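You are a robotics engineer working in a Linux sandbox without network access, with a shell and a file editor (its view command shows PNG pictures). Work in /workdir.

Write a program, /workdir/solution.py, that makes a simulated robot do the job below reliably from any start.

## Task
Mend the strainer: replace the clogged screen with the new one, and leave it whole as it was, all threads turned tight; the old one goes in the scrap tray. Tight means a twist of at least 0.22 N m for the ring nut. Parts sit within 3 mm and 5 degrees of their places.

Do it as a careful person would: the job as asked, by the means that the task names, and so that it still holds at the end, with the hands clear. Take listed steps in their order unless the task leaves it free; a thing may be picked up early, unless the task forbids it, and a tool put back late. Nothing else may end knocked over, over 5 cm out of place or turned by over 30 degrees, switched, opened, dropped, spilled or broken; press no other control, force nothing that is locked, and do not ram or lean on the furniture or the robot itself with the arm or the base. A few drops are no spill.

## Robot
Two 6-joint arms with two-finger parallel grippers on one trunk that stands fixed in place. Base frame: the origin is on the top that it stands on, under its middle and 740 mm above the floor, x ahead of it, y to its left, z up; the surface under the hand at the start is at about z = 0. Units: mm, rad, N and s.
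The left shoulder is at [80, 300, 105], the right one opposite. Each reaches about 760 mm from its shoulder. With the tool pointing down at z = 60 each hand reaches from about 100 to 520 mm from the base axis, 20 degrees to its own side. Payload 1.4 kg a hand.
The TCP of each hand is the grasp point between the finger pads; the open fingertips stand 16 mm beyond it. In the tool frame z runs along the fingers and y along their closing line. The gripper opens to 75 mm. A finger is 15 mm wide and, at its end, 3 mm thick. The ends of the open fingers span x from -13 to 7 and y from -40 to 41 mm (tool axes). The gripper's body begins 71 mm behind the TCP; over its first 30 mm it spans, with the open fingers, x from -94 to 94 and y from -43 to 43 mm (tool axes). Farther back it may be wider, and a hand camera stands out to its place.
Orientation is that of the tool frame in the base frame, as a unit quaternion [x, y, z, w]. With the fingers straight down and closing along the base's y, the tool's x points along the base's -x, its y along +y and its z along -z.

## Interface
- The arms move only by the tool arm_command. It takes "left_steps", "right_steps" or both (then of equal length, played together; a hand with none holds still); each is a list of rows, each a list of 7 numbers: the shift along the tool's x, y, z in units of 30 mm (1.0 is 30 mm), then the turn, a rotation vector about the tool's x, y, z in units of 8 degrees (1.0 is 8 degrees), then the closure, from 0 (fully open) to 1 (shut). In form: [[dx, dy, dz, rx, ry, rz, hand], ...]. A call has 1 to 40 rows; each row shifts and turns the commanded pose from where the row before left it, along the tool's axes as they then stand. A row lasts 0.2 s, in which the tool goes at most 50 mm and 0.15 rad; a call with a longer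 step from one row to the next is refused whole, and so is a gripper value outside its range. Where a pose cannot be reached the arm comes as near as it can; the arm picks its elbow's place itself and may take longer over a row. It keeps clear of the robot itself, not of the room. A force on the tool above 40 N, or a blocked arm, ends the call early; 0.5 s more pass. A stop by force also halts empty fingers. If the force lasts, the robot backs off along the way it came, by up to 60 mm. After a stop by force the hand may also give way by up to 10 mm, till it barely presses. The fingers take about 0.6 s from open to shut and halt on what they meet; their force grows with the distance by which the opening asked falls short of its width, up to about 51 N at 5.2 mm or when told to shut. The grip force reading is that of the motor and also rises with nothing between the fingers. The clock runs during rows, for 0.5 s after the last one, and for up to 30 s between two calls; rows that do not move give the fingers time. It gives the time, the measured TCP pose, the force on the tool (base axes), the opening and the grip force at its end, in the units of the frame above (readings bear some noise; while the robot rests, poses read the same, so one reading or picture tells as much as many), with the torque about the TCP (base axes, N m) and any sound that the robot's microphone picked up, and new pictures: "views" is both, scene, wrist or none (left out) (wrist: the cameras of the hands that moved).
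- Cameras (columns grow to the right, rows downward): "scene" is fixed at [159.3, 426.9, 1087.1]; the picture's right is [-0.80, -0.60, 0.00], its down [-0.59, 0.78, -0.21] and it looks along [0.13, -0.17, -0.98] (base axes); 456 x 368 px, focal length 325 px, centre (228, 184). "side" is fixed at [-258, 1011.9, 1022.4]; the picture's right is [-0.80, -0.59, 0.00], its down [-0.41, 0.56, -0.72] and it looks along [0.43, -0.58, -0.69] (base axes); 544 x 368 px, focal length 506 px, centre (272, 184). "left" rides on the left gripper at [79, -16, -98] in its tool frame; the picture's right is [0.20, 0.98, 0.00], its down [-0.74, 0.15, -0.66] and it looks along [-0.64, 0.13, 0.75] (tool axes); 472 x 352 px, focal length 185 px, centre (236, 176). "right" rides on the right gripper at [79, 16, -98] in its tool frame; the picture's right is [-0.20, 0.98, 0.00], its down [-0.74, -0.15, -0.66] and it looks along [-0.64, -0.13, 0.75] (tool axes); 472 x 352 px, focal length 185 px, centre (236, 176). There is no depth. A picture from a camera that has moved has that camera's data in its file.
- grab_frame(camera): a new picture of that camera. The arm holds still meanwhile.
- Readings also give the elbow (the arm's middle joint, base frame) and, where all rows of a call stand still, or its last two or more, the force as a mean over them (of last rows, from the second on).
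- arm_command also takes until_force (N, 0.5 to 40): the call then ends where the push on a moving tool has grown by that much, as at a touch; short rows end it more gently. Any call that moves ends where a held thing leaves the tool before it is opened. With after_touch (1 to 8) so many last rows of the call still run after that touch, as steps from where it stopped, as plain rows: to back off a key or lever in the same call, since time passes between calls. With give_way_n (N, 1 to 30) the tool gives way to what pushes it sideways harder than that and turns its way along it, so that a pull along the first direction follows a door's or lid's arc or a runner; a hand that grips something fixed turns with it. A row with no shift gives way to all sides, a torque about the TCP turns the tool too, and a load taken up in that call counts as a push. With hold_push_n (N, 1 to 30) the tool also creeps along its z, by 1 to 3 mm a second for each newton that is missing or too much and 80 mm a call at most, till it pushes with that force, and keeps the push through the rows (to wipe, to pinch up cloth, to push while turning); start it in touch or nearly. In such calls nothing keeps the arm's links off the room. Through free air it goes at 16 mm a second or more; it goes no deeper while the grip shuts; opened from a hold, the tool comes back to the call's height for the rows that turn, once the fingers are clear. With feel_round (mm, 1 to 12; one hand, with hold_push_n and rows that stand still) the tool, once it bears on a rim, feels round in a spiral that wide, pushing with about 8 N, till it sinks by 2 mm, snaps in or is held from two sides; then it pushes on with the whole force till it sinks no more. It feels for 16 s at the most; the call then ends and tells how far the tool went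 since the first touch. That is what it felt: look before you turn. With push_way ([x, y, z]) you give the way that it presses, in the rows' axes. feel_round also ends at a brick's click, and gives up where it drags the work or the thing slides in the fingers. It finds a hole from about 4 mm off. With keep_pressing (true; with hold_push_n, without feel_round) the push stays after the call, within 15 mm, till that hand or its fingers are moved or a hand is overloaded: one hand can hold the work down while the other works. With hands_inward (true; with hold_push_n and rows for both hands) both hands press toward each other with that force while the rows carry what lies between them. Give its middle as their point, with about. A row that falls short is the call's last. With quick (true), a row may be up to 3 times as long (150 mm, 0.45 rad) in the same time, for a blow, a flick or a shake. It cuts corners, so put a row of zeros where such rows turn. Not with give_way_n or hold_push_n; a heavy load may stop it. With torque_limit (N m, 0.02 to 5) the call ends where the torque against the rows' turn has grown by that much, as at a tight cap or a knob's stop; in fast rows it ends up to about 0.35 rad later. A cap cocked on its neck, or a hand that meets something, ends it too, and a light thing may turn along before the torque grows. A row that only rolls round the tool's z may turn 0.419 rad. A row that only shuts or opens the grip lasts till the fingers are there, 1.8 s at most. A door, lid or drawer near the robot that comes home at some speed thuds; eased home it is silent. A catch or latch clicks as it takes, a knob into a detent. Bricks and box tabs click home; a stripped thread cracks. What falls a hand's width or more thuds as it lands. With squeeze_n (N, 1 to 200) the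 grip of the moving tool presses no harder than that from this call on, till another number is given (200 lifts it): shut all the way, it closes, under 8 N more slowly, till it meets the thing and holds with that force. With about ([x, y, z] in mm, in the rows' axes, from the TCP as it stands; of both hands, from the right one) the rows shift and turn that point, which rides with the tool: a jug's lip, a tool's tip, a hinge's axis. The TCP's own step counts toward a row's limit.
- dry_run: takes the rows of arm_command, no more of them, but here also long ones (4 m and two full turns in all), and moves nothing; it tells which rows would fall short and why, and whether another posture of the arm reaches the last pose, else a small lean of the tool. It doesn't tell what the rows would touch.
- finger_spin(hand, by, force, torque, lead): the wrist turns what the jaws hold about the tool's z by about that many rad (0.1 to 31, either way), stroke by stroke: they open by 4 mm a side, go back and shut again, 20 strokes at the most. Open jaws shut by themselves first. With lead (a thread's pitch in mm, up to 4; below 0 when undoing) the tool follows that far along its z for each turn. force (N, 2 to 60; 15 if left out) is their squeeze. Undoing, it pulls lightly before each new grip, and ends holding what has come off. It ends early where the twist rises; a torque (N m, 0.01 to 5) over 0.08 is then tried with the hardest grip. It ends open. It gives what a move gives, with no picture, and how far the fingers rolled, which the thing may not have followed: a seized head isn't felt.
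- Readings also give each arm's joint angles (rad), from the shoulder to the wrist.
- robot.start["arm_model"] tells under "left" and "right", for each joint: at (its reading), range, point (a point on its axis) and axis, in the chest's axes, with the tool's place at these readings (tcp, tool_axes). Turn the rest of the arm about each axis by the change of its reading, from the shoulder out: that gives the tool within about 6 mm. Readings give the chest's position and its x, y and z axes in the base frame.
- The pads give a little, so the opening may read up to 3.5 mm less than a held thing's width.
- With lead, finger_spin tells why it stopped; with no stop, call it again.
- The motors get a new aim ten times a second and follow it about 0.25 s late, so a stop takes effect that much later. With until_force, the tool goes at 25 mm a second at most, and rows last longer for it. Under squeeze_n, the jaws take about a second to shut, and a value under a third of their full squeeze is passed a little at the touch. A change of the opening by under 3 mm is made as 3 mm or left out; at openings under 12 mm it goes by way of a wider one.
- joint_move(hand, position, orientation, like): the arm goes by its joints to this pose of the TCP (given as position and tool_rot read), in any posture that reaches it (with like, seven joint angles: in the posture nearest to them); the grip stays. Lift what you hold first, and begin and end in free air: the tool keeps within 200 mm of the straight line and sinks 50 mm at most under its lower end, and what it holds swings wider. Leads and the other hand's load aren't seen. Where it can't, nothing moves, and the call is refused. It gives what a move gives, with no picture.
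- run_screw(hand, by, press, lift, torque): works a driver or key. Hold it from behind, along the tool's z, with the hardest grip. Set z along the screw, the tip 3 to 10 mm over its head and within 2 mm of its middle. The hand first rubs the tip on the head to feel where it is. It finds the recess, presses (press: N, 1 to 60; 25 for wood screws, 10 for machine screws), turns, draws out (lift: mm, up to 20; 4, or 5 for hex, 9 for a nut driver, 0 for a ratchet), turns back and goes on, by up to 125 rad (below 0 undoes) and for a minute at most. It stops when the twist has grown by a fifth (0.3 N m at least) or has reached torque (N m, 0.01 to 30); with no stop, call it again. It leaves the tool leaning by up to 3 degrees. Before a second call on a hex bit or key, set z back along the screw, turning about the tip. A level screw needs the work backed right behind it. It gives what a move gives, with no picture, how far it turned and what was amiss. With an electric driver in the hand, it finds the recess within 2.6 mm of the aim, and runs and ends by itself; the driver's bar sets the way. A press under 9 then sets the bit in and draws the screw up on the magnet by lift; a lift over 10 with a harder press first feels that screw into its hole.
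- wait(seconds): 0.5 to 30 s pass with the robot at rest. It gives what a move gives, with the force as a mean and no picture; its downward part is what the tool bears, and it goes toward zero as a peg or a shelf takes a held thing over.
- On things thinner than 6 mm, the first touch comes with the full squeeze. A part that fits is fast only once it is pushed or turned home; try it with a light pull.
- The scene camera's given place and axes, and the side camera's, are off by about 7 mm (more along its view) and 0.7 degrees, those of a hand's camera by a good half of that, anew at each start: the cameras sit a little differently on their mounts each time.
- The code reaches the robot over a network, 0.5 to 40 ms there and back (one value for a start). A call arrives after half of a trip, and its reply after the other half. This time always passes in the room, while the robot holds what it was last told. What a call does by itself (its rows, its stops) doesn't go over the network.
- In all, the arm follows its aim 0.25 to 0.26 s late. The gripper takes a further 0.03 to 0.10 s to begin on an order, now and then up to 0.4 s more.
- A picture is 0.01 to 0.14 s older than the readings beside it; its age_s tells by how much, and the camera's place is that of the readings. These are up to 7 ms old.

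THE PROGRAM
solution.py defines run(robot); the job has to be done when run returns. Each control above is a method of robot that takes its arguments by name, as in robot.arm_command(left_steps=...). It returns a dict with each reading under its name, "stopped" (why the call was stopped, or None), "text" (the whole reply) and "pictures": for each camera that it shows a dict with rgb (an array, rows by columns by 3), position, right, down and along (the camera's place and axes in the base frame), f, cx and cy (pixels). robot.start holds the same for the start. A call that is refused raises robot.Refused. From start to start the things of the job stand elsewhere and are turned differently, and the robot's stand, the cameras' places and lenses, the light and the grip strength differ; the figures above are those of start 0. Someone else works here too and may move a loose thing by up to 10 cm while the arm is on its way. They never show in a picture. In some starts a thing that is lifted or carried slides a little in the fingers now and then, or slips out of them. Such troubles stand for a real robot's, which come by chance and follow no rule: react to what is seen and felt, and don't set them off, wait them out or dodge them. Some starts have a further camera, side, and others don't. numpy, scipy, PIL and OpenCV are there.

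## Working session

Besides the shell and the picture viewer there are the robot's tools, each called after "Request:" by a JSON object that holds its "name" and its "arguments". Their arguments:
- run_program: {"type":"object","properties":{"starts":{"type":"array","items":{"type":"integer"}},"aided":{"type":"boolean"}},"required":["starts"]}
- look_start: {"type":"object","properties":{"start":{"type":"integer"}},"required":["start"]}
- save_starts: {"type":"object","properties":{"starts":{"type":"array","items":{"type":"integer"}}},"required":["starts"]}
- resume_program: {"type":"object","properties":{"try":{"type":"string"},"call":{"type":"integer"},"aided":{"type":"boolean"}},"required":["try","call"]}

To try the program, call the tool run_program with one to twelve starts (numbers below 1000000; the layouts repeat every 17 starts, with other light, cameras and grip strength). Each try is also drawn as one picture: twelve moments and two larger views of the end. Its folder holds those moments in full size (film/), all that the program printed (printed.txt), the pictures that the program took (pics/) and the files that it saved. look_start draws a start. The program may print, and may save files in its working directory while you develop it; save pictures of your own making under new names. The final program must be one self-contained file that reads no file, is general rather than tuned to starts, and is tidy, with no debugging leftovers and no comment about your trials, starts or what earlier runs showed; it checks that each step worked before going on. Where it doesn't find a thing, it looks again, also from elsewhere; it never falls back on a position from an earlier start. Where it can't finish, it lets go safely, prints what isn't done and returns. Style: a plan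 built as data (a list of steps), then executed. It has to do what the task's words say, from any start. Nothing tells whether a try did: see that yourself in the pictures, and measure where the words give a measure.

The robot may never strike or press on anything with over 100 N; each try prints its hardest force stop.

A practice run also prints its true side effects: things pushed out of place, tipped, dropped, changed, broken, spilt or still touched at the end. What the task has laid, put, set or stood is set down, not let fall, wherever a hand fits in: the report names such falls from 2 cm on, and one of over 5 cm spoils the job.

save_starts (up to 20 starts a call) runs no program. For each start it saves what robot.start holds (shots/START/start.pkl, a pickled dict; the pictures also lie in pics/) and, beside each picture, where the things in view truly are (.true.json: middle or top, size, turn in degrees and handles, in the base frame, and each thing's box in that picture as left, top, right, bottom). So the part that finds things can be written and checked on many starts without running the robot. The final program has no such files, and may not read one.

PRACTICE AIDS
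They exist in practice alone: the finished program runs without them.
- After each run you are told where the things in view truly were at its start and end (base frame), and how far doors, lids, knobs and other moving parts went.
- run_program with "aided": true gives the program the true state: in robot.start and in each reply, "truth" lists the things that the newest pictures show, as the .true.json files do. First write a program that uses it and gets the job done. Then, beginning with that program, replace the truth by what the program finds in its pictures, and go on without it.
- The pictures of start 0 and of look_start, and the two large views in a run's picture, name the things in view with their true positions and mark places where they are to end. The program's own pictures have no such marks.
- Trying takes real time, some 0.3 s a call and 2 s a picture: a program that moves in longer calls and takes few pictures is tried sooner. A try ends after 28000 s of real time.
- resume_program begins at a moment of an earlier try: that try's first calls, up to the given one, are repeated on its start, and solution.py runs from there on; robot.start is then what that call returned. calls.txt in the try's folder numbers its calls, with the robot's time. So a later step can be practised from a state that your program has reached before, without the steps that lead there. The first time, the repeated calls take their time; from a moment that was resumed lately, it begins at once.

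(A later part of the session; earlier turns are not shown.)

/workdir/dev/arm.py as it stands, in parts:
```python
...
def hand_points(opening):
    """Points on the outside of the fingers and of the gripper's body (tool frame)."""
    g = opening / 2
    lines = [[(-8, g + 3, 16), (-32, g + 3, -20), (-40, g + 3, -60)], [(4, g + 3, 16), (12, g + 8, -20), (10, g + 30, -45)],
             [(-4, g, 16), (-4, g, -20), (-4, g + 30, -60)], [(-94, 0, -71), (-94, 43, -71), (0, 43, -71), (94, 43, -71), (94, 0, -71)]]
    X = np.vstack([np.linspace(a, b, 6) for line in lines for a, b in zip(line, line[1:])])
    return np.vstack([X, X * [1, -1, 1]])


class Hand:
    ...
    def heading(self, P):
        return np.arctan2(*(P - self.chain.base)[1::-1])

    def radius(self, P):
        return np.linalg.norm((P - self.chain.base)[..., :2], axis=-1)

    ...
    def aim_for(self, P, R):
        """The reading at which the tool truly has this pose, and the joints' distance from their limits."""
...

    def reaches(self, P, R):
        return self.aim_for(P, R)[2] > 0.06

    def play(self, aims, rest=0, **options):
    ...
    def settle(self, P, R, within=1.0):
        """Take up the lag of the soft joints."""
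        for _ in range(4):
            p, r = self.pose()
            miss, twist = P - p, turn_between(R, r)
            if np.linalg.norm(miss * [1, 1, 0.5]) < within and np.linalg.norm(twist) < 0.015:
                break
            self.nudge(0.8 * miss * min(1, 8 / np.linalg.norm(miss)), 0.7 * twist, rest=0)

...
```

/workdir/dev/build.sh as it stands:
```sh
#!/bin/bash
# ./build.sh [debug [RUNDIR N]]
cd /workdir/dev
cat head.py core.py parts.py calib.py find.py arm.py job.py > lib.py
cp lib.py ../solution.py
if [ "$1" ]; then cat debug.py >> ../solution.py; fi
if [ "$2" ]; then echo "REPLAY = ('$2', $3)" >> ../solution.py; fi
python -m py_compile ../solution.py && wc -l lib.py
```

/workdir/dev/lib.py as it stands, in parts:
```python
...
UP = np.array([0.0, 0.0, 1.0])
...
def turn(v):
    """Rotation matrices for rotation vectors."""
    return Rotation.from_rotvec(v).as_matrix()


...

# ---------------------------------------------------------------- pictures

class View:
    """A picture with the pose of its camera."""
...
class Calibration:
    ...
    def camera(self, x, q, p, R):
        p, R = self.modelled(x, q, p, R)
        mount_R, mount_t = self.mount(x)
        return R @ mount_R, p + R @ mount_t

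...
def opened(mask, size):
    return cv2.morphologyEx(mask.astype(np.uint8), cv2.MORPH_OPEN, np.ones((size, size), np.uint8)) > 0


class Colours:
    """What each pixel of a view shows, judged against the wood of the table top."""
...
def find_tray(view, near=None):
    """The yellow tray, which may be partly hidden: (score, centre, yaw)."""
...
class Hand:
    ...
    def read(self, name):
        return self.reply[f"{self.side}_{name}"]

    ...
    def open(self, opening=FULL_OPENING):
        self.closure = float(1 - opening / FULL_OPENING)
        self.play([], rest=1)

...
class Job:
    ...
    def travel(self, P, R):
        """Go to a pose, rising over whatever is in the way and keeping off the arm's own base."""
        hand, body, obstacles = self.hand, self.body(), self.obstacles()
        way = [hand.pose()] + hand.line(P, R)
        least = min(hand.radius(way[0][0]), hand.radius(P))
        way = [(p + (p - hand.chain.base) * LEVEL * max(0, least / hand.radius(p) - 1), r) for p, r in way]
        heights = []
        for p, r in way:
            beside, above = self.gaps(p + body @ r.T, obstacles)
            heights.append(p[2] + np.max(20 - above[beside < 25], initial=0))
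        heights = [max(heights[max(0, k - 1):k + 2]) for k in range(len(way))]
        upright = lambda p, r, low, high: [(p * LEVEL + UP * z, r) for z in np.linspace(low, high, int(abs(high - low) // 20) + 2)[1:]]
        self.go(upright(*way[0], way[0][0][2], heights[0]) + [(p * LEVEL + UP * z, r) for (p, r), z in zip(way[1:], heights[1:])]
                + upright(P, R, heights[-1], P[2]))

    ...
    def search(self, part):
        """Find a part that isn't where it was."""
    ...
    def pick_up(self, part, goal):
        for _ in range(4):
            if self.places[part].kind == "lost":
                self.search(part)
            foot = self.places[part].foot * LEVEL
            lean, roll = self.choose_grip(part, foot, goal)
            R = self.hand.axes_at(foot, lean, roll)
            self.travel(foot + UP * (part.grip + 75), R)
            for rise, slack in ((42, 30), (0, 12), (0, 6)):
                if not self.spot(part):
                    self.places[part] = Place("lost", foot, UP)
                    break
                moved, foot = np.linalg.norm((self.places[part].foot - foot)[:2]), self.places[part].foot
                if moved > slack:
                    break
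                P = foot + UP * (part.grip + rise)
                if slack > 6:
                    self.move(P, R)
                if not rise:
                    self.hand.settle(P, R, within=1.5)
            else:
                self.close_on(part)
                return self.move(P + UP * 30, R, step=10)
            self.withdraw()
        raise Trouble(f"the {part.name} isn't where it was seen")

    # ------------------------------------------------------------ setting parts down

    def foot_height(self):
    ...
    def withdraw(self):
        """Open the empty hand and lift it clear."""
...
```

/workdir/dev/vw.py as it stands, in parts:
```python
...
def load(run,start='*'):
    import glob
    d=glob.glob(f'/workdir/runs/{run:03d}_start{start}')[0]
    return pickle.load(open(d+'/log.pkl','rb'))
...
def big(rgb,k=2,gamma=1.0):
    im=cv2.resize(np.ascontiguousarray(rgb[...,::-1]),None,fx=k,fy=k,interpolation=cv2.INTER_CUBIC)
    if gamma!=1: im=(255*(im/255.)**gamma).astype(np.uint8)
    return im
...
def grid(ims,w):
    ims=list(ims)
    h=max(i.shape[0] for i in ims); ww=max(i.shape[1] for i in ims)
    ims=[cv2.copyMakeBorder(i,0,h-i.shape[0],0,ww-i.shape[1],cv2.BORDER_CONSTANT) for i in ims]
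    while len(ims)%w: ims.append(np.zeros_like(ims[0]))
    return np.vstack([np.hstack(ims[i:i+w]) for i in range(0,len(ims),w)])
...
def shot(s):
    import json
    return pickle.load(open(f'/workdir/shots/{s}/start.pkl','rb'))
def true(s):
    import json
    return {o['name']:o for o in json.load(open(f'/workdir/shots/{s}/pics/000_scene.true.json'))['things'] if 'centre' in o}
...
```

View /workdir/runs/013_start0/film.png

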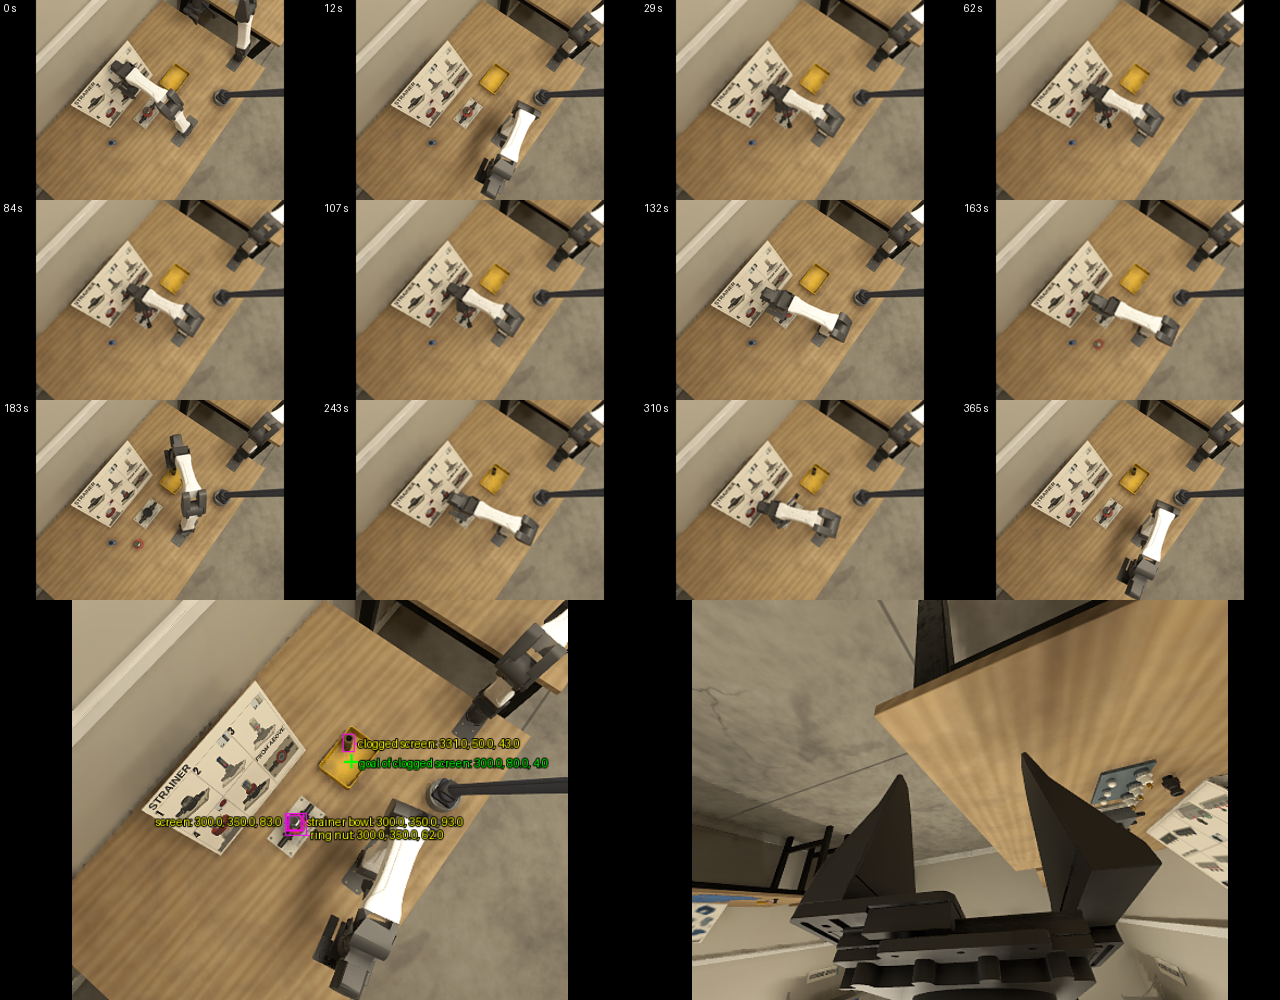

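```bash
cd /workdir/dev; cat > x2.py <<'E'
import vw,cv2,re,numpy as np,sys
from lib import *
ims=[]
for s in (0,1,3,5,6,8):
    st,L=vw.load(13,s)
    txt=open(f'../runs/013_start{s}/log.txt').read()
    seg=txt[txt.index('> discard'):]
    n=int(re.search(r'(\d+) look left',seg).group(1))
    p=L[n-1][3]['pictures']['left']
    im=vw.big(p['rgb'],1)
    ims.append(im)
    c=Colours(View(p)); m=np.zeros_like(im); m[c.yellow]=(0,255,255); m[c.table]=(40,80,120); ims.append(m)
cv2.imwrite('../view/a.png',vw.grid(ims,4))
E
python x2.py
```

```text
(no output)
```

View /workdir/view/a.png

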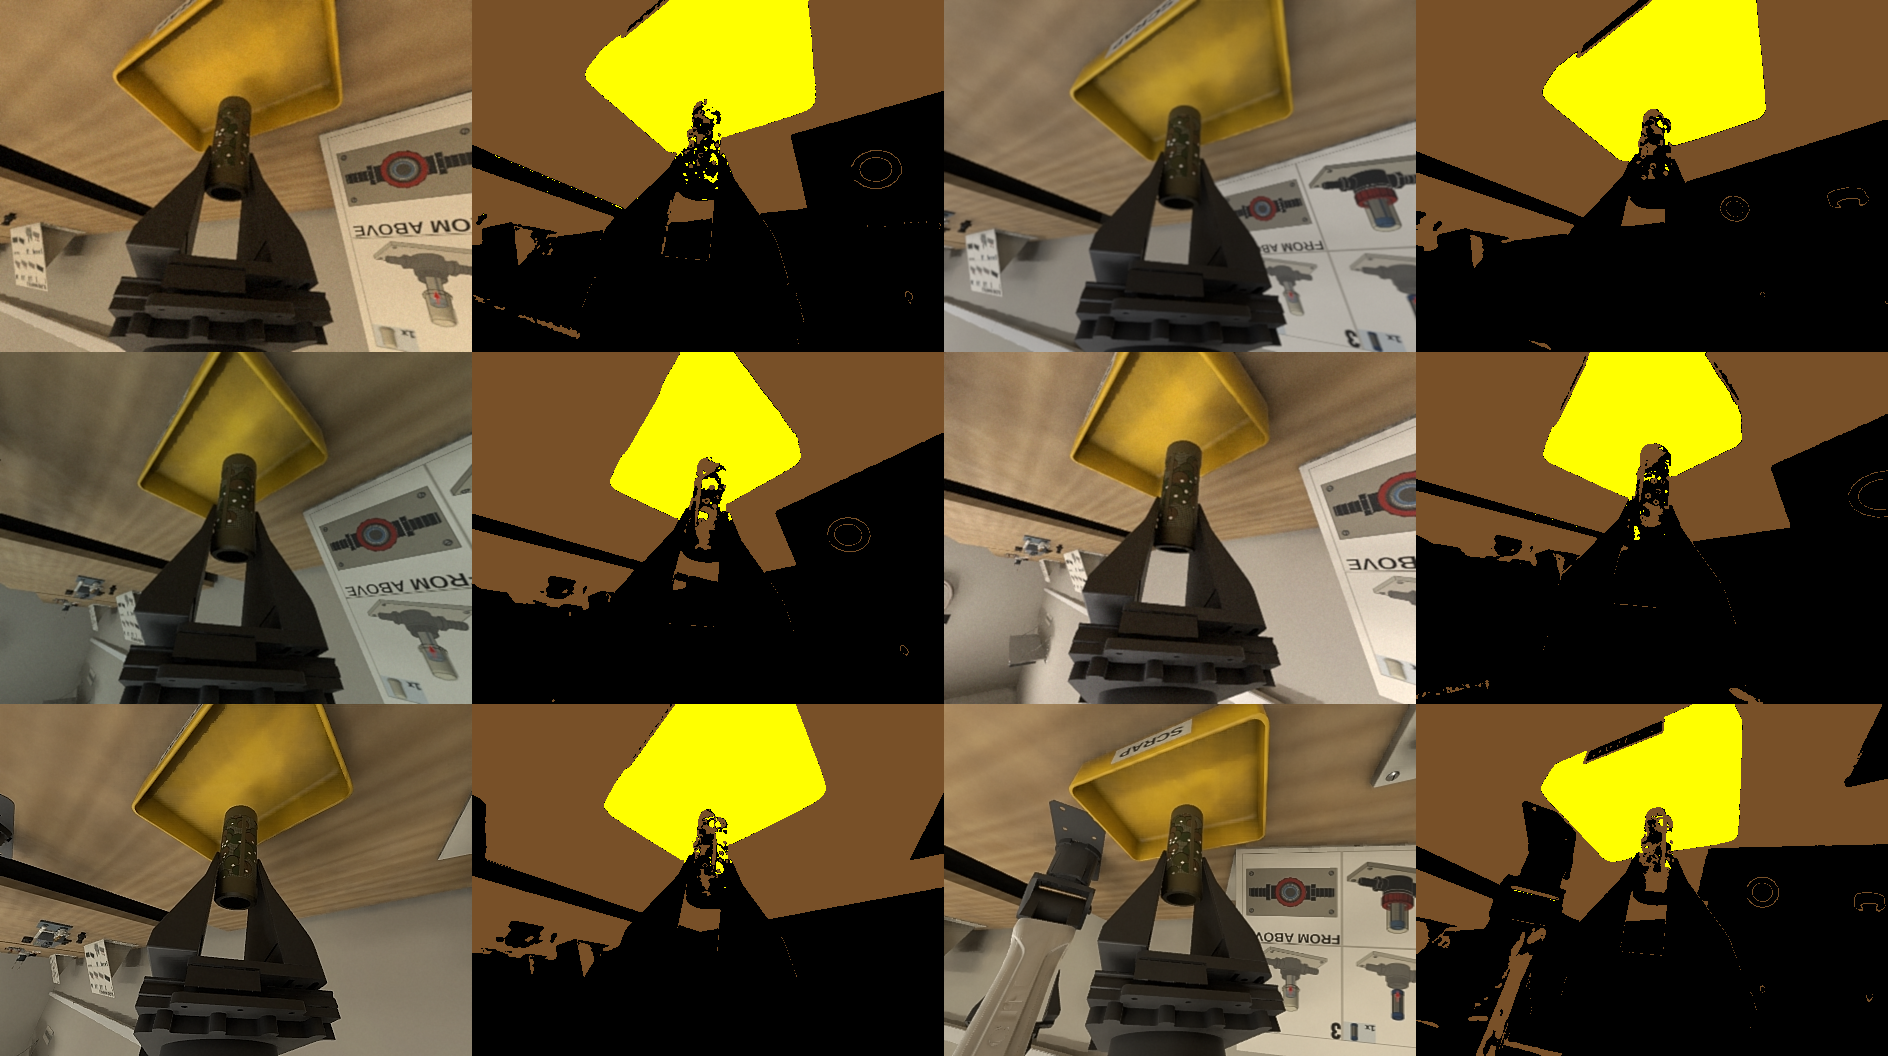

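```bash
cd /workdir/dev
python - <<'E'
s=open('arm.py').read()
s=s.replace('''[(-94, 0, -71), (-94, 43, -71), (0, 43, -71), (94, 43, -71), (94, 0, -71)]]''','''[(-94, 0, -71), (-94, 43, -71), (0, 43, -71), (94, 30, -71), (94, 0, -71)]]''')
s=s.replace('''    def reaches(self, P, R):
        return self.aim_for(P, R)[2] > 0.06
''','''    def camera_from_shoulder(self, p, R):
        shoulder = self.chain.base + turn(UP * self.heading(p)) @ [20, 0, 105]
        return p + R @ self.calibration.mount_t - shoulder

    def reaches(self, P, R):
        """Whether the joints allow a pose, with the camera and the fingers clear of the arm's own base."""
        p, r, margin = self.aim_for(P, R)
        sliders = p + np.array([[0, 67, -50], [0, -67, -50]]) @ r.T
        return margin > 0.06 and np.linalg.norm(self.camera_from_shoulder(p, r)) > 80 and self.radius(sliders).min() > 72
''')
open('arm.py','w').write(s)
s=open('job.py').read()
s=s.replace('''            heights.append(p[2] + np.max(20 - above[beside < 25], initial=0))
''','''            camera = hand.camera_from_shoulder(p, r)
            over_shoulder = np.sqrt(100 ** 2 - camera[:2] @ camera[:2]) - camera[2] if np.hypot(*camera[:2]) < 100 else 0
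            heights.append(p[2] + np.max(20 - above[beside < 25], initial=max(over_shoulder, 0)))
''')
s=s.replace('''        for _ in range(4):
            if self.places[part].kind == "lost":
                self.search(part)
''','''        self.withdraw()
        for _ in range(4):
            if self.places[part].kind == "lost":
                self.search(part)
''')
open('job.py','w').write(s)
E
cat > x2.py <<'E'
import vw,cv2,re,numpy as np,sys
from lib import *
for s in (0,1,3,5,6,8):
    st,L=vw.load(13,s)
    txt=open(f'../runs/013_start{s}/log.txt').read()
    seg=txt[txt.index('> discard'):]
    n=int(re.search(r'(\d+) look left',seg).group(1))
    p=L[n-1][3]['pictures']['left']
    v=View(p); c=Colours(v); b=cv2.GaussianBlur(v.rgb,(0,0),.8).sum(-1); b0=np.median(b[c.table])
    y=opened(c.yellow,3); scr=np.zeros_like(y); scr[125:200,205:255]=1; scr[:155]=0
    print(s,np.percentile(b[y&~scr]/b0,[1,5,20,50]).round(2), np.percentile(b[c.yellow&scr]/b0,[50,90,99]).round(2) if (c.yellow&scr).any() else '')
E
python x2.py
```

```text
0 [0.3  0.42 0.65 0.91] [0.26 0.31 0.33]
1 [0.36 0.49 0.66 0.86] [0.53 0.75 0.86]
3 [0.27 0.39 0.62 0.98] [0.38 0.65 0.76]
5 [0.33 0.43 0.6  0.9 ] [0.14 0.21 0.32]
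6 [0.29 0.4  0.66 0.96] [0.31 0.36 1.14]
8 [0.43 0.55 0.74 0.91] [0.35 1.04 1.14]
```

```bash
cd /workdir/dev; sed -i 's/self.yellow = (warm > warm0 + 0.075) \& (c\[..., 1\] - c\[..., 2\] > 0.17 \* bright)/self.yellow = (warm > warm0 + 0.075) \& (c[..., 1] - c[..., 2] > 0.17 * bright) \& (bright > 0.45 * bright0)/' find.py; grep -n "self.yellow =" find.py; ./build.sh debug; cat > t_tray.py <<'E'
import vw,numpy as np
from lib import *
r=[]
for s in range(57):
    v=View(vw.shot(s)['pictures']['scene']); t=vw.true(s)['scrap tray']
    sc,c,y=find_tray(v); r.append((s,round(sc,2),int(np.linalg.norm(c[:2]-t['centre'][:2]))))
print(sorted(r,key=lambda a:a[1])[:6],sorted(r,key=lambda a:-a[2])[:6])
E
python t_tray.py
```

```text
28:        self.yellow = (warm > warm0 + 0.075) & (c[..., 1] - c[..., 2] > 0.17 * bright) & (bright > 0.45 * bright0)
1226 lib.py
[(17, 0.73, 14), (34, 0.79, 16), (30, 0.84, 7), (16, 0.87, 11), (7, 0.88, 14), (52, 0.88, 18)] [(15, 0.96, 23), (14, 0.89, 22), (21, 0.94, 22), (45, 0.96, 20), (10, 0.95, 19), (18, 0.91, 18)]
```

Request:
{"name": "run_program", "arguments": {"starts": [4,7,9,10,11,12,13,14,15,16,17,18], "aided": true}}

```text
start 4: the program ran to its end; ended at 393 s after 225 calls; force stops 0; side effects: none; picture: runs/015_start4/film.png
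truly, at the start (base frame, mm): screen middle [246.0, 191.0, 39.0], turned -163.0 degrees; strainer bowl middle [250.0, 50.0, 93.0], turned -90.0 degrees; ring nut middle [250.0, 50.0, 62.0], turned -90.0 degrees; clogged screen middle [250.0, 50.0, 83.0], turned -90.0 degrees; scrap tray top [250.0, -220.0, 4.0], turned -90.0 degrees; scrap tray middle [250.0, -220.0, 20.0], turned -90.0 degrees; leaflet middle [479.0, -21.0, 133.0], turned -99.0 degrees
truly, at the end (base frame, mm): screen middle [251.0, 50.0, 83.0], turned -163.0 degrees; strainer bowl middle [250.0, 50.0, 93.0], turned -91.0 degrees; ring nut middle [250.0, 50.0, 62.0], turned -77.0 degrees; clogged screen middle [243.0, -189.0, 43.0], turned -106.0 degrees; scrap tray top [250.0, -220.0, 4.0], turned -90.0 degrees; scrap tray middle [250.0, -220.0, 20.0], turned -90.0 degrees
The strainer is mended.

start 7: the program ran to its end; ended at 391 s after 228 calls; force stops 0; side effects: none; picture: runs/015_start7/film.png
truly, at the start (base frame, mm): screen middle [265.0, 469.0, 39.0], turned -157.0 degrees; strainer bowl middle [300.0, 200.0, 93.0], turned -90.0 degrees; ring nut middle [300.0, 200.0, 62.0], turned -90.0 degrees; clogged screen middle [300.0, 200.0, 83.0], turned -90.0 degrees; scrap tray top [300.0, -70.0, 4.0], turned -90.0 degrees; leaflet middle [582.0, 228.0, 133.0], turned -92.0 degrees; scrap tray middle [300.0, -70.0, 20.0], turned -90.0 degrees
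truly, at the end (base frame, mm): screen middle [300.0, 201.0, 83.0], turned 140.0 degrees; strainer bowl middle [300.0, 200.0, 93.0], turned -89.0 degrees; ring nut middle [300.0, 200.0, 62.0], turned -80.0 degrees; clogged screen middle [288.0, -28.0, 43.0], turned -121.0 degrees; scrap tray top [300.0, -70.0, 4.0], turned -90.0 degrees
The strainer is mended.

start 9: the program ran to its end; ended at 375 s after 223 calls; force stops 0; side effects: none; picture: runs/015_start9/film.png
truly, at the start (base frame, mm): screen middle [101.0, 146.0, 39.0], turned -59.0 degrees; strainer bowl middle [300.0, 100.0, 93.0], turned -90.0 degrees; ring nut middle [300.0, 100.0, 62.0], turned -90.0 degrees; clogged screen middle [300.0, 100.0, 83.0], turned -90.0 degrees; scrap tray top [300.0, -170.0, 4.0], turned -90.0 degrees; scrap tray middle [300.0, -170.0, 20.0], turned -90.0 degrees; leaflet middle [526.0, 62.0, 133.0], turned -91.0 degrees
truly, at the end (base frame, mm): screen middle [300.0, 101.0, 83.0], turned -70.0 degrees; strainer bowl middle [300.0, 100.0, 93.0], turned -89.0 degrees; ring nut middle [300.0, 100.0, 62.0], turned -83.0 degrees; clogged screen middle [293.0, -135.0, 43.0], turned -112.0 degrees; scrap tray top [300.0, -170.0, 4.0], turned -90.0 degrees
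The strainer is mended.

start 10: the program ran to its end; ended at 378 s after 220 calls; force stops 0; side effects: none; picture: runs/015_start10/film.png
truly, at the start (base frame, mm): screen middle [225.0, 97.0, 39.0], turned 178.0 degrees; strainer bowl middle [350.0, 150.0, 93.0], turned -90.0 degrees; ring nut middle [350.0, 150.0, 62.0], turned -90.0 degrees; clogged screen middle [350.0, 150.0, 83.0], turned -90.0 degrees; scrap tray top [350.0, -120.0, 4.0], turned -90.0 degrees; leaflet middle [535.0, 266.0, 133.0], turned -78.0 degrees; scrap tray middle [350.0, -120.0, 20.0], turned -90.0 degrees
truly, at the end (base frame, mm): screen middle [351.0, 150.0, 83.0], turned -158.0 degrees; strainer bowl middle [350.0, 150.0, 93.0], turned -89.0 degrees; ring nut middle [350.0, 150.0, 62.0], turned -76.0 degrees; clogged screen middle [340.0, -84.0, 43.0], turned -116.0 degrees; scrap tray top [350.0, -120.0, 4.0], turned -90.0 degrees
The strainer is mended.

start 11: the program ran to its end; ended at 376 s after 219 calls; force stops 0; side effects: none; picture: runs/015_start11/film.png
truly, at the start (base frame, mm): screen middle [178.0, 168.0, 39.0], turned 115.0 degrees; strainer bowl middle [350.0, 50.0, 93.0], turned -90.0 degrees; ring nut middle [350.0, 50.0, 62.0], turned -90.0 degrees; clogged screen middle [350.0, 50.0, 83.0], turned -90.0 degrees; scrap tray top [350.0, -220.0, 4.0], turned -90.0 degrees; scrap tray middle [350.0, -220.0, 20.0], turned -90.0 degrees; leaflet middle [568.0, -38.0, 133.0], turned -102.0 degrees
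truly, at the end (base frame, mm): screen middle [350.0, 50.0, 83.0], turned 123.0 degrees; strainer bowl middle [350.0, 50.0, 93.0], turned -89.0 degrees; ring nut middle [350.0, 50.0, 62.0], turned -80.0 degrees; clogged screen middle [342.0, -190.0, 43.0], turned -107.0 degrees; scrap tray top [350.0, -220.0, 4.0], turned -90.0 degrees; scrap tray middle [350.0, -220.0, 20.0], turned -90.0 degrees
The strainer is mended.

start 12: the program ran to its end; ended at 368 s after 211 calls; force stops 0; side effects: none; picture: runs/015_start12/film.png
truly, at the start (base frame, mm): screen middle [235.0, 153.0, 39.0], turned -179.0 degrees; strainer bowl middle [350.0, 50.0, 93.0], turned -90.0 degrees; ring nut middle [350.0, 50.0, 62.0], turned -90.0 degrees; clogged screen middle [350.0, 50.0, 83.0], turned -90.0 degrees; scrap tray top [350.0, -220.0, 4.0], turned -90.0 degrees; scrap tray middle [350.0, -220.0, 20.0], turned -90.0 degrees; leaflet middle [567.0, 59.0, 133.0], turned -90.0 degrees
truly, at the end (base frame, mm): screen middle [350.0, 51.0, 83.0], turned 179.0 degrees; strainer bowl middle [350.0, 50.0, 93.0], turned -89.0 degrees; ring nut middle [350.0, 50.0, 62.0], turned -82.0 degrees; clogged screen middle [346.0, -179.0, 43.0], turned -110.0 degrees; scrap tray top [350.0, -220.0, 4.0], turned -90.0 degrees
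The strainer is mended.

start 13: the program ran to its end; ended at 385 s after 229 calls; force stops 0; side effects: none; picture: runs/015_start13/film.png
truly, at the start (base frame, mm): screen middle [216.0, 383.0, 39.0], turned -86.0 degrees; strainer bowl middle [200.0, 200.0, 93.0], turned -90.0 degrees; ring nut middle [200.0, 200.0, 62.0], turned -90.0 degrees; clogged screen middle [200.0, 200.0, 83.0], turned -90.0 degrees; scrap tray top [200.0, -70.0, 4.0], turned -90.0 degrees; leaflet middle [450.0, 302.0, 133.0], turned -95.0 degrees; scrap tray middle [200.0, -70.0, 20.0], turned -90.0 degrees
truly, at the end (base frame, mm): screen middle [200.0, 201.0, 83.0], turned -152.0 degrees; strainer bowl middle [201.0, 200.0, 93.0], turned -86.0 degrees; ring nut middle [200.0, 200.0, 62.0], turned -80.0 degrees; clogged screen middle [199.0, -61.0, 43.0], turned -117.0 degrees; scrap tray top [200.0, -70.0, 4.0], turned -90.0 degrees
The strainer is mended.

start 14: the program ran to its end; ended at 382 s after 229 calls; force stops 0; side effects: none; picture: runs/015_start14/film.png
truly, at the start (base frame, mm): screen middle [281.0, 480.0, 39.0], turned -62.0 degrees; strainer bowl middle [300.0, 350.0, 93.0], turned -90.0 degrees; ring nut middle [300.0, 350.0, 62.0], turned -90.0 degrees; clogged screen middle [300.0, 350.0, 83.0], turned -90.0 degrees; scrap tray top [300.0, 80.0, 4.0], turned -90.0 degrees; leaflet middle [565.0, 243.0, 133.0], turned -99.0 degrees; scrap tray middle [300.0, 80.0, 20.0], turned -90.0 degrees
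truly, at the end (base frame, mm): screen middle [300.0, 350.0, 83.0], turned -114.0 degrees; strainer bowl middle [300.0, 350.0, 93.0], turned -92.0 degrees; ring nut middle [300.0, 350.0, 62.0], turned -78.0 degrees; clogged screen middle [298.0, 83.0, 43.0], turned -141.0 degrees; scrap tray top [300.0, 80.0, 4.0], turned -90.0 degrees
The strainer is mended.

start 15: the program ran to its end; ended at 396 s after 231 calls; force stops 0; side effects: none; picture: runs/015_start15/film.png
truly, at the start (base frame, mm): screen middle [151.0, 190.0, 39.0], turned 90.0 degrees; strainer bowl middle [300.0, 100.0, 93.0], turned -90.0 degrees; ring nut middle [300.0, 100.0, 62.0], turned -90.0 degrees; clogged screen middle [300.0, 100.0, 83.0], turned -90.0 degrees; scrap tray top [300.0, -170.0, 4.0], turned -90.0 degrees; scrap tray middle [300.0, -170.0, 20.0], turned -90.0 degrees; leaflet middle [542.0, 148.0, 133.0], turned -106.0 degrees
truly, at the end (base frame, mm): screen middle [299.0, 100.0, 83.0], turned 76.0 degrees; strainer bowl middle [300.0, 100.0, 93.0], turned -93.0 degrees; ring nut middle [300.0, 100.0, 62.0], turned -70.0 degrees; clogged screen middle [289.0, -132.0, 43.0], turned -114.0 degrees; scrap tray top [300.0, -170.0, 4.0], turned -90.0 degrees
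The strainer is mended.

start 16: the program ran to its end; ended at 370 s after 219 calls; force stops 0; side effects: none; picture: runs/015_start16/film.png
truly, at the start (base frame, mm): screen middle [343.0, 569.0, 39.0], turned -174.0 degrees; strainer bowl middle [300.0, 350.0, 93.0], turned -90.0 degrees; ring nut middle [300.0, 350.0, 62.0], turned -90.0 degrees; clogged screen middle [300.0, 350.0, 83.0], turned -90.0 degrees; scrap tray top [300.0, 80.0, 4.0], turned -90.0 degrees; leaflet middle [507.0, 456.0, 133.0], turned -81.0 degrees; scrap tray middle [300.0, 80.0, 20.0], turned -90.0 degrees
truly, at the end (base frame, mm): screen middle [301.0, 351.0, 83.0], turned 154.0 degrees; strainer bowl middle [301.0, 350.0, 93.0], turned -64.0 degrees; ring nut middle [300.0, 350.0, 62.0], turned -102.0 degrees; clogged screen middle [301.0, 89.0, 43.0], turned -146.0 degrees; scrap tray top [300.0, 80.0, 4.0], turned -90.0 degrees
The strainer is mended.

start 17: the program ran to its end; ended at 380 s after 229 calls; force stops 0; side effects: none; picture: runs/015_start17/film.png
truly, at the start (base frame, mm): screen middle [351.0, 609.0, 39.0], turned 78.0 degrees; strainer bowl middle [300.0, 350.0, 93.0], turned -90.0 degrees; ring nut middle [300.0, 350.0, 62.0], turned -90.0 degrees; clogged screen middle [300.0, 350.0, 83.0], turned -90.0 degrees; scrap tray top [300.0, 80.0, 4.0], turned -90.0 degrees; leaflet middle [524.0, 349.0, 133.0], turned -89.0 degrees; scrap tray middle [300.0, 80.0, 20.0], turned -90.0 degrees
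truly, at the end (base frame, mm): screen middle [300.0, 350.0, 83.0], turned 51.0 degrees; strainer bowl middle [300.0, 350.0, 93.0], turned -90.0 degrees; ring nut middle [300.0, 350.0, 62.0], turned -78.0 degrees; clogged screen middle [303.0, 80.0, 43.0], turned -144.0 degrees; scrap tray top [300.0, 80.0, 4.0], turned -90.0 degrees
The strainer is mended.

start 18: the program ran to its end; ended at 374 s after 221 calls; force stops 0; side effects: none; picture: runs/015_start18/film.png
truly, at the start (base frame, mm): screen middle [258.0, 465.0, 39.0], turned -41.0 degrees; strainer bowl middle [300.0, 350.0, 93.0], turned -90.0 degrees; ring nut middle [300.0, 350.0, 62.0], turned -90.0 degrees; clogged screen middle [300.0, 350.0, 83.0], turned -90.0 degrees; scrap tray top [300.0, 80.0, 4.0], turned -90.0 degrees; leaflet middle [572.0, 245.0, 133.0], turned -81.0 degrees; scrap tray middle [300.0, 80.0, 20.0], turned -90.0 degrees
truly, at the end (base frame, mm): screen middle [301.0, 350.0, 83.0], turned -137.0 degrees; strainer bowl middle [300.0, 350.0, 93.0], turned -91.0 degrees; ring nut middle [300.0, 350.0, 62.0], turned -77.0 degrees; clogged screen middle [307.0, 81.0, 43.0], turned -141.0 degrees; scrap tray top [300.0, 80.0, 4.0], turned -90.0 degrees
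The strainer is mended.
```

```bash
cd /workdir/dev; cat > ana.py <<'E'
import sys,glob,re,pickle,numpy as np
np.set_printoptions(suppress=True,precision=1,linewidth=200)
def nums(s): return np.array([float(x) for x in re.findall(r'-?\d+\.?\d*',s)])
for run in sys.argv[1:]:
  for d in sorted(glob.glob(f'/workdir/runs/{int(run):03d}_start*'),key=lambda d:int(d.split('start')[1])):
    txt=open(d+'/log.txt').read(); out=[]
    last={}
    for l in txt.split('\n'):
        m=re.match(r'\s*(\d+) look',l)
        if m:
            for n,c,y,t in re.findall(r'(\w{4})\[([^\]]*)\] y(-?\d+) t(\d+)',l):
                c=nums(c); rest=c[2]<45 or int(t)>20
                if n in last and last[n][1] and rest and np.linalg.norm(c-last[n][0])>4 and n!='ring': out.append(f'MOVE@{m.group(1)} {n} {last[n][0]}->{c} t{t}')
                if int(t)>6 and n!='ring': out.append(f'TILT@{m.group(1)} {n} {c} {t}')
                last[n]=(c,rest)
    hold=None;dev=[]
    for m in re.finditer(r'< (close_on|measure_hold) None \{(.*?):hand(\[.*?\])(\[.*?\])',txt):
        v=np.r_[nums(m.group(3)),nums(m.group(4))]
        if m.group(1)=='measure_hold':
            dd=v-hold
            if np.abs(dd[:3]).max()>2.5 or abs(dd[3])>2.5: out.append(f'SLIDE {m.group(2)} {dd[[0,1,2,3]]}')
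        hold=v
    F=np.array([np.linalg.norm(nums(x)) for x in re.findall(r' F (\[.*?\])',txt)])
    grips=re.findall(r'< choose_grip (\S+)',txt)
    low=re.findall(r'< lower (\S+)',txt); tops=re.findall(r'< nut_top (\S+)',txt)
    tr=sorted(set(re.findall(r'! Trouble (.*)',txt)))
    nos=len(re.findall(r'> sight',txt))-len(re.findall(r'< sight view',txt))
    fin=re.findall(r'Tz (\S+) gap \S+\s*\n\s*< snug True',txt)
    print(d.split('/')[-1],'Fmax %.0f'%F.max(),''.join(g for g in grips if g!='(0.35,0)'),'low',*[round(float(x)) for x in low],'top',*tops,'Tz',*fin,'nosight',nos,tr or '','short' if 'out of reach' in txt else '',*out)
E
python ana.py 13 15
```

```text
013_start0 Fmax 12  low 1 10 44 60 top 72.25 80.01 72.20 Tz 0.63 nosight 0  
013_start1 Fmax 12 (0.35,0.80) low 0 10 43 59 top 72.19 79.79 72.16 Tz 0.5 nosight 0  
013_start3 Fmax 13 (0.35,0.40) low 2 9 44 59 top 72.07 79.78 72.41 Tz 0.56 nosight 0  
013_start5 Fmax 12 (0.55,0) low 2 6 44 60 top 72.38 79.99 72.23 Tz 0.57 nosight 0  
013_start6 Fmax 15  low 2 7 45 60 top 72.22 80.15 72.22 Tz 0.76 nosight 0  
013_start8 Fmax 10  low 1 5 44 60 top 72.12 79.96 72.29 Tz 0.48 nosight 0  
013_start9 Fmax 11  low 3 7 top 72.41 Tz nosight 0 ['the arm fell short'] short
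013_start13 Fmax 14  low 22 6 top 72.53 Tz nosight 0 ['the arm fell short'] short
015_start4 Fmax 10 (0.25,0)(0.45,0)(0.35,-0.40)(0.25,0) low 2 1 44 60 top 72.71 80.10 72.27 Tz 0.64 nosight 0  
015_start7 Fmax 13 (0.25,0)(0.25,0)(0.25,0) low 1 6 44 60 top 72.22 80.05 72.21 Tz 0.71 nosight 0  
015_start9 Fmax 12 (0.35,0.80) low 3 7 44 59 top 72.05 79.96 72.16 Tz 0.64 nosight 0  
015_start10 Fmax 10  low 1 7 45 60 top 72.16 80.04 72.19 Tz 0.56 nosight 0  
015_start11 Fmax 8 (0.65,0)(0.15,0) low 2 10 44 59 top 71.68 79.92 71.86 Tz 0.72 nosight 1  
015_start12 Fmax 12 (0.55,0) low 2 6 44 60 top 71.99 80.07 72.58 Tz 0.55 nosight 0  
015_start13 Fmax 16 (0.15,0) low 3 8 44 59 top 72.40 80.29 72.42 Tz 0.67 nosight 0  short
015_start14 Fmax 13 (0.35,0.40) low 1 5 44 60 top 72.62 80.03 72.74 Tz 0.52 nosight 0  
015_start15 Fmax 10 (0.05,0.40) low 0 5 44 59 top 72.12 79.81 72.04 Tz 0.56 nosight 0  
015_start16 Fmax 13  low -1 9 44 59 top 72.04 80.25 72.46 Tz 0.52 nosight 0  
015_start17 Fmax 14  low 2 6 44 60 top 72.19 79.92 72.26 Tz 0.61 nosight 0  
015_start18 Fmax 14 (0.35,1.20) low 3 6 44 59 top 72.13 80.05 72.32 Tz 0.49 nosight 0  
```

```bash
cd /workdir; grep -B3 -A3 "out of reach" runs/015_start13/log.txt | cut -c1-260 | head -30; grep -E "look" runs/015_start16/log.txt | sed -E 's/.*(^ *[0-9]+ look [a-z]+).*(stra\[[^]]*\] y[-0-9]+ t[0-9]+ ring\[[^]]*\] y[-0-9]+).*/\1 \2/' | awk '{k=$0; sub(/^ *[0-9]+ look [a-z]+/,"",k); if(k!=p)print; p=k}' | cut -c1-150
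```

```text
  143 t226 n3 P [66.2 93.4 56. ] lag [-0.8 -1.8  3.4] F [0.2, -0.3, 0.8] Tz 0.01 gap 74.9 
  144 t227 n1 P [67.2 92.1 54.6] lag [-0.5 -4.6  4.7] F [-0.8, -3.3, 3.6] Tz 0.12 gap 74.9 
  145 t228 n1 P [67.3 92.2 54.6] lag [-0.2 -7.   6.2] F [-0.6, -2.8, 4.0] Tz 0.09 gap 74.9 
  146 t228 n1 P [67.3 92.1 54.6] lag [ 0.  -9.6  7.7] F [-0.5, -2.6, 4.2] Tz 0.09 gap 74.9  left hand out of reach, approached as far as the arm can: row 1 (row 1: the arm would meet the robot's body; short by 3.0 mm and 0.017 rad)
  147 t229 n1 P [67.3 92.1 54.6] lag [ 0.2 -2.5  1.5] F [-0.8, -3.5, 5.0] Tz 0.11 gap 74.9 
  > spot bowl
   148 look left scre[201, 200, 83] y-152 t0 stra[71, 109, 35] y-139 t0 ring[71, 109, 10] y-95 t0 clog[199, -61, 43] y-117 t0 scra[200, -70, 20] y-90 t0
     part [67.  95.9  2.3] [ 0.1  0.3 57.3] (58,0.97)
     part [67.1 95.9  2.3] [ 0.1  0.3 57.3] (56,0.93)
  < spot True {bowl:table[67.  95.9  2.3][ 0.   0.  57.3]}
  149 t230 n1 P [67.3 92.1 54.6] lag [ 0.5 -5.5  2.6] F [-0.4, -1.8, 4.1] Tz 0.09 gap 74.9  left hand out of reach, approached as far as the arm can: row 1 (row 1: the arm would meet the robot's body; short by 3.0 mm and 0.017 rad)
  150 t231 n1 P [67.3 92.1 54.6] lag [ 0.2 -3.   1.1] F [-1.0, -3.0, 4.3] Tz 0.08 gap 74.9  left hand out of reach, approached as far as the arm can: row 1 (row 1: the arm would meet the robot's body; short by 3.0 mm and 0.017 rad)
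  151 t231 n1 P [67.3 92.1 54.6] lag [ 0.2 -3.   1.1] F [-0.5, -3.4, 4.6] Tz 0.12 gap 74.9 
  152 t232 n1 P [67.3 92.1 54.6] lag [ 0.4 -6.   2.1] F [-0.9, -2.9, 5.5] Tz 0.1 gap 74.9  left hand out of reach, approached as far as the arm can: row 1 (row 1: the arm would meet the robot's body; short by 3.0 mm and 0.017 rad)
  > close_on bowl
   153 t234 n1 P [67.  92.1 54.6] lag [-0.3  0.   0. ] F [-0.1, -3.6, 4.4] Tz 0.05 gap 39.1 
  < close_on None {bowl:hand[22.   0.  47.6][-20.3  -0.  -53.6]}
 1 look scene stra[300, 350, 93] y-90 t0 ring[300, 350, 62] y-90
  62 look scene stra[299, 350, 93] y-66 t0 ring[300, 350, 70] y-69
  72 look left stra[223, 519, 75] y-23 t2 ring[225, 519, 43] y-28
  83 look scene stra[224, 521, 35] y-23 t0 ring[224, 521, 10] y-27
    149 look left stra[300, 350, 169] y-64 t1 ring[301, 351, 137] y-69
    153 look left stra[300, 350, 107] y-65 t2 ring[300, 351, 76] y-70
    168 look left stra[301, 350, 93] y-64 t0 ring[300, 350, 70] y-69
    218 look left stra[301, 350, 93] y-64 t0 ring[300, 350, 62] y-102
```

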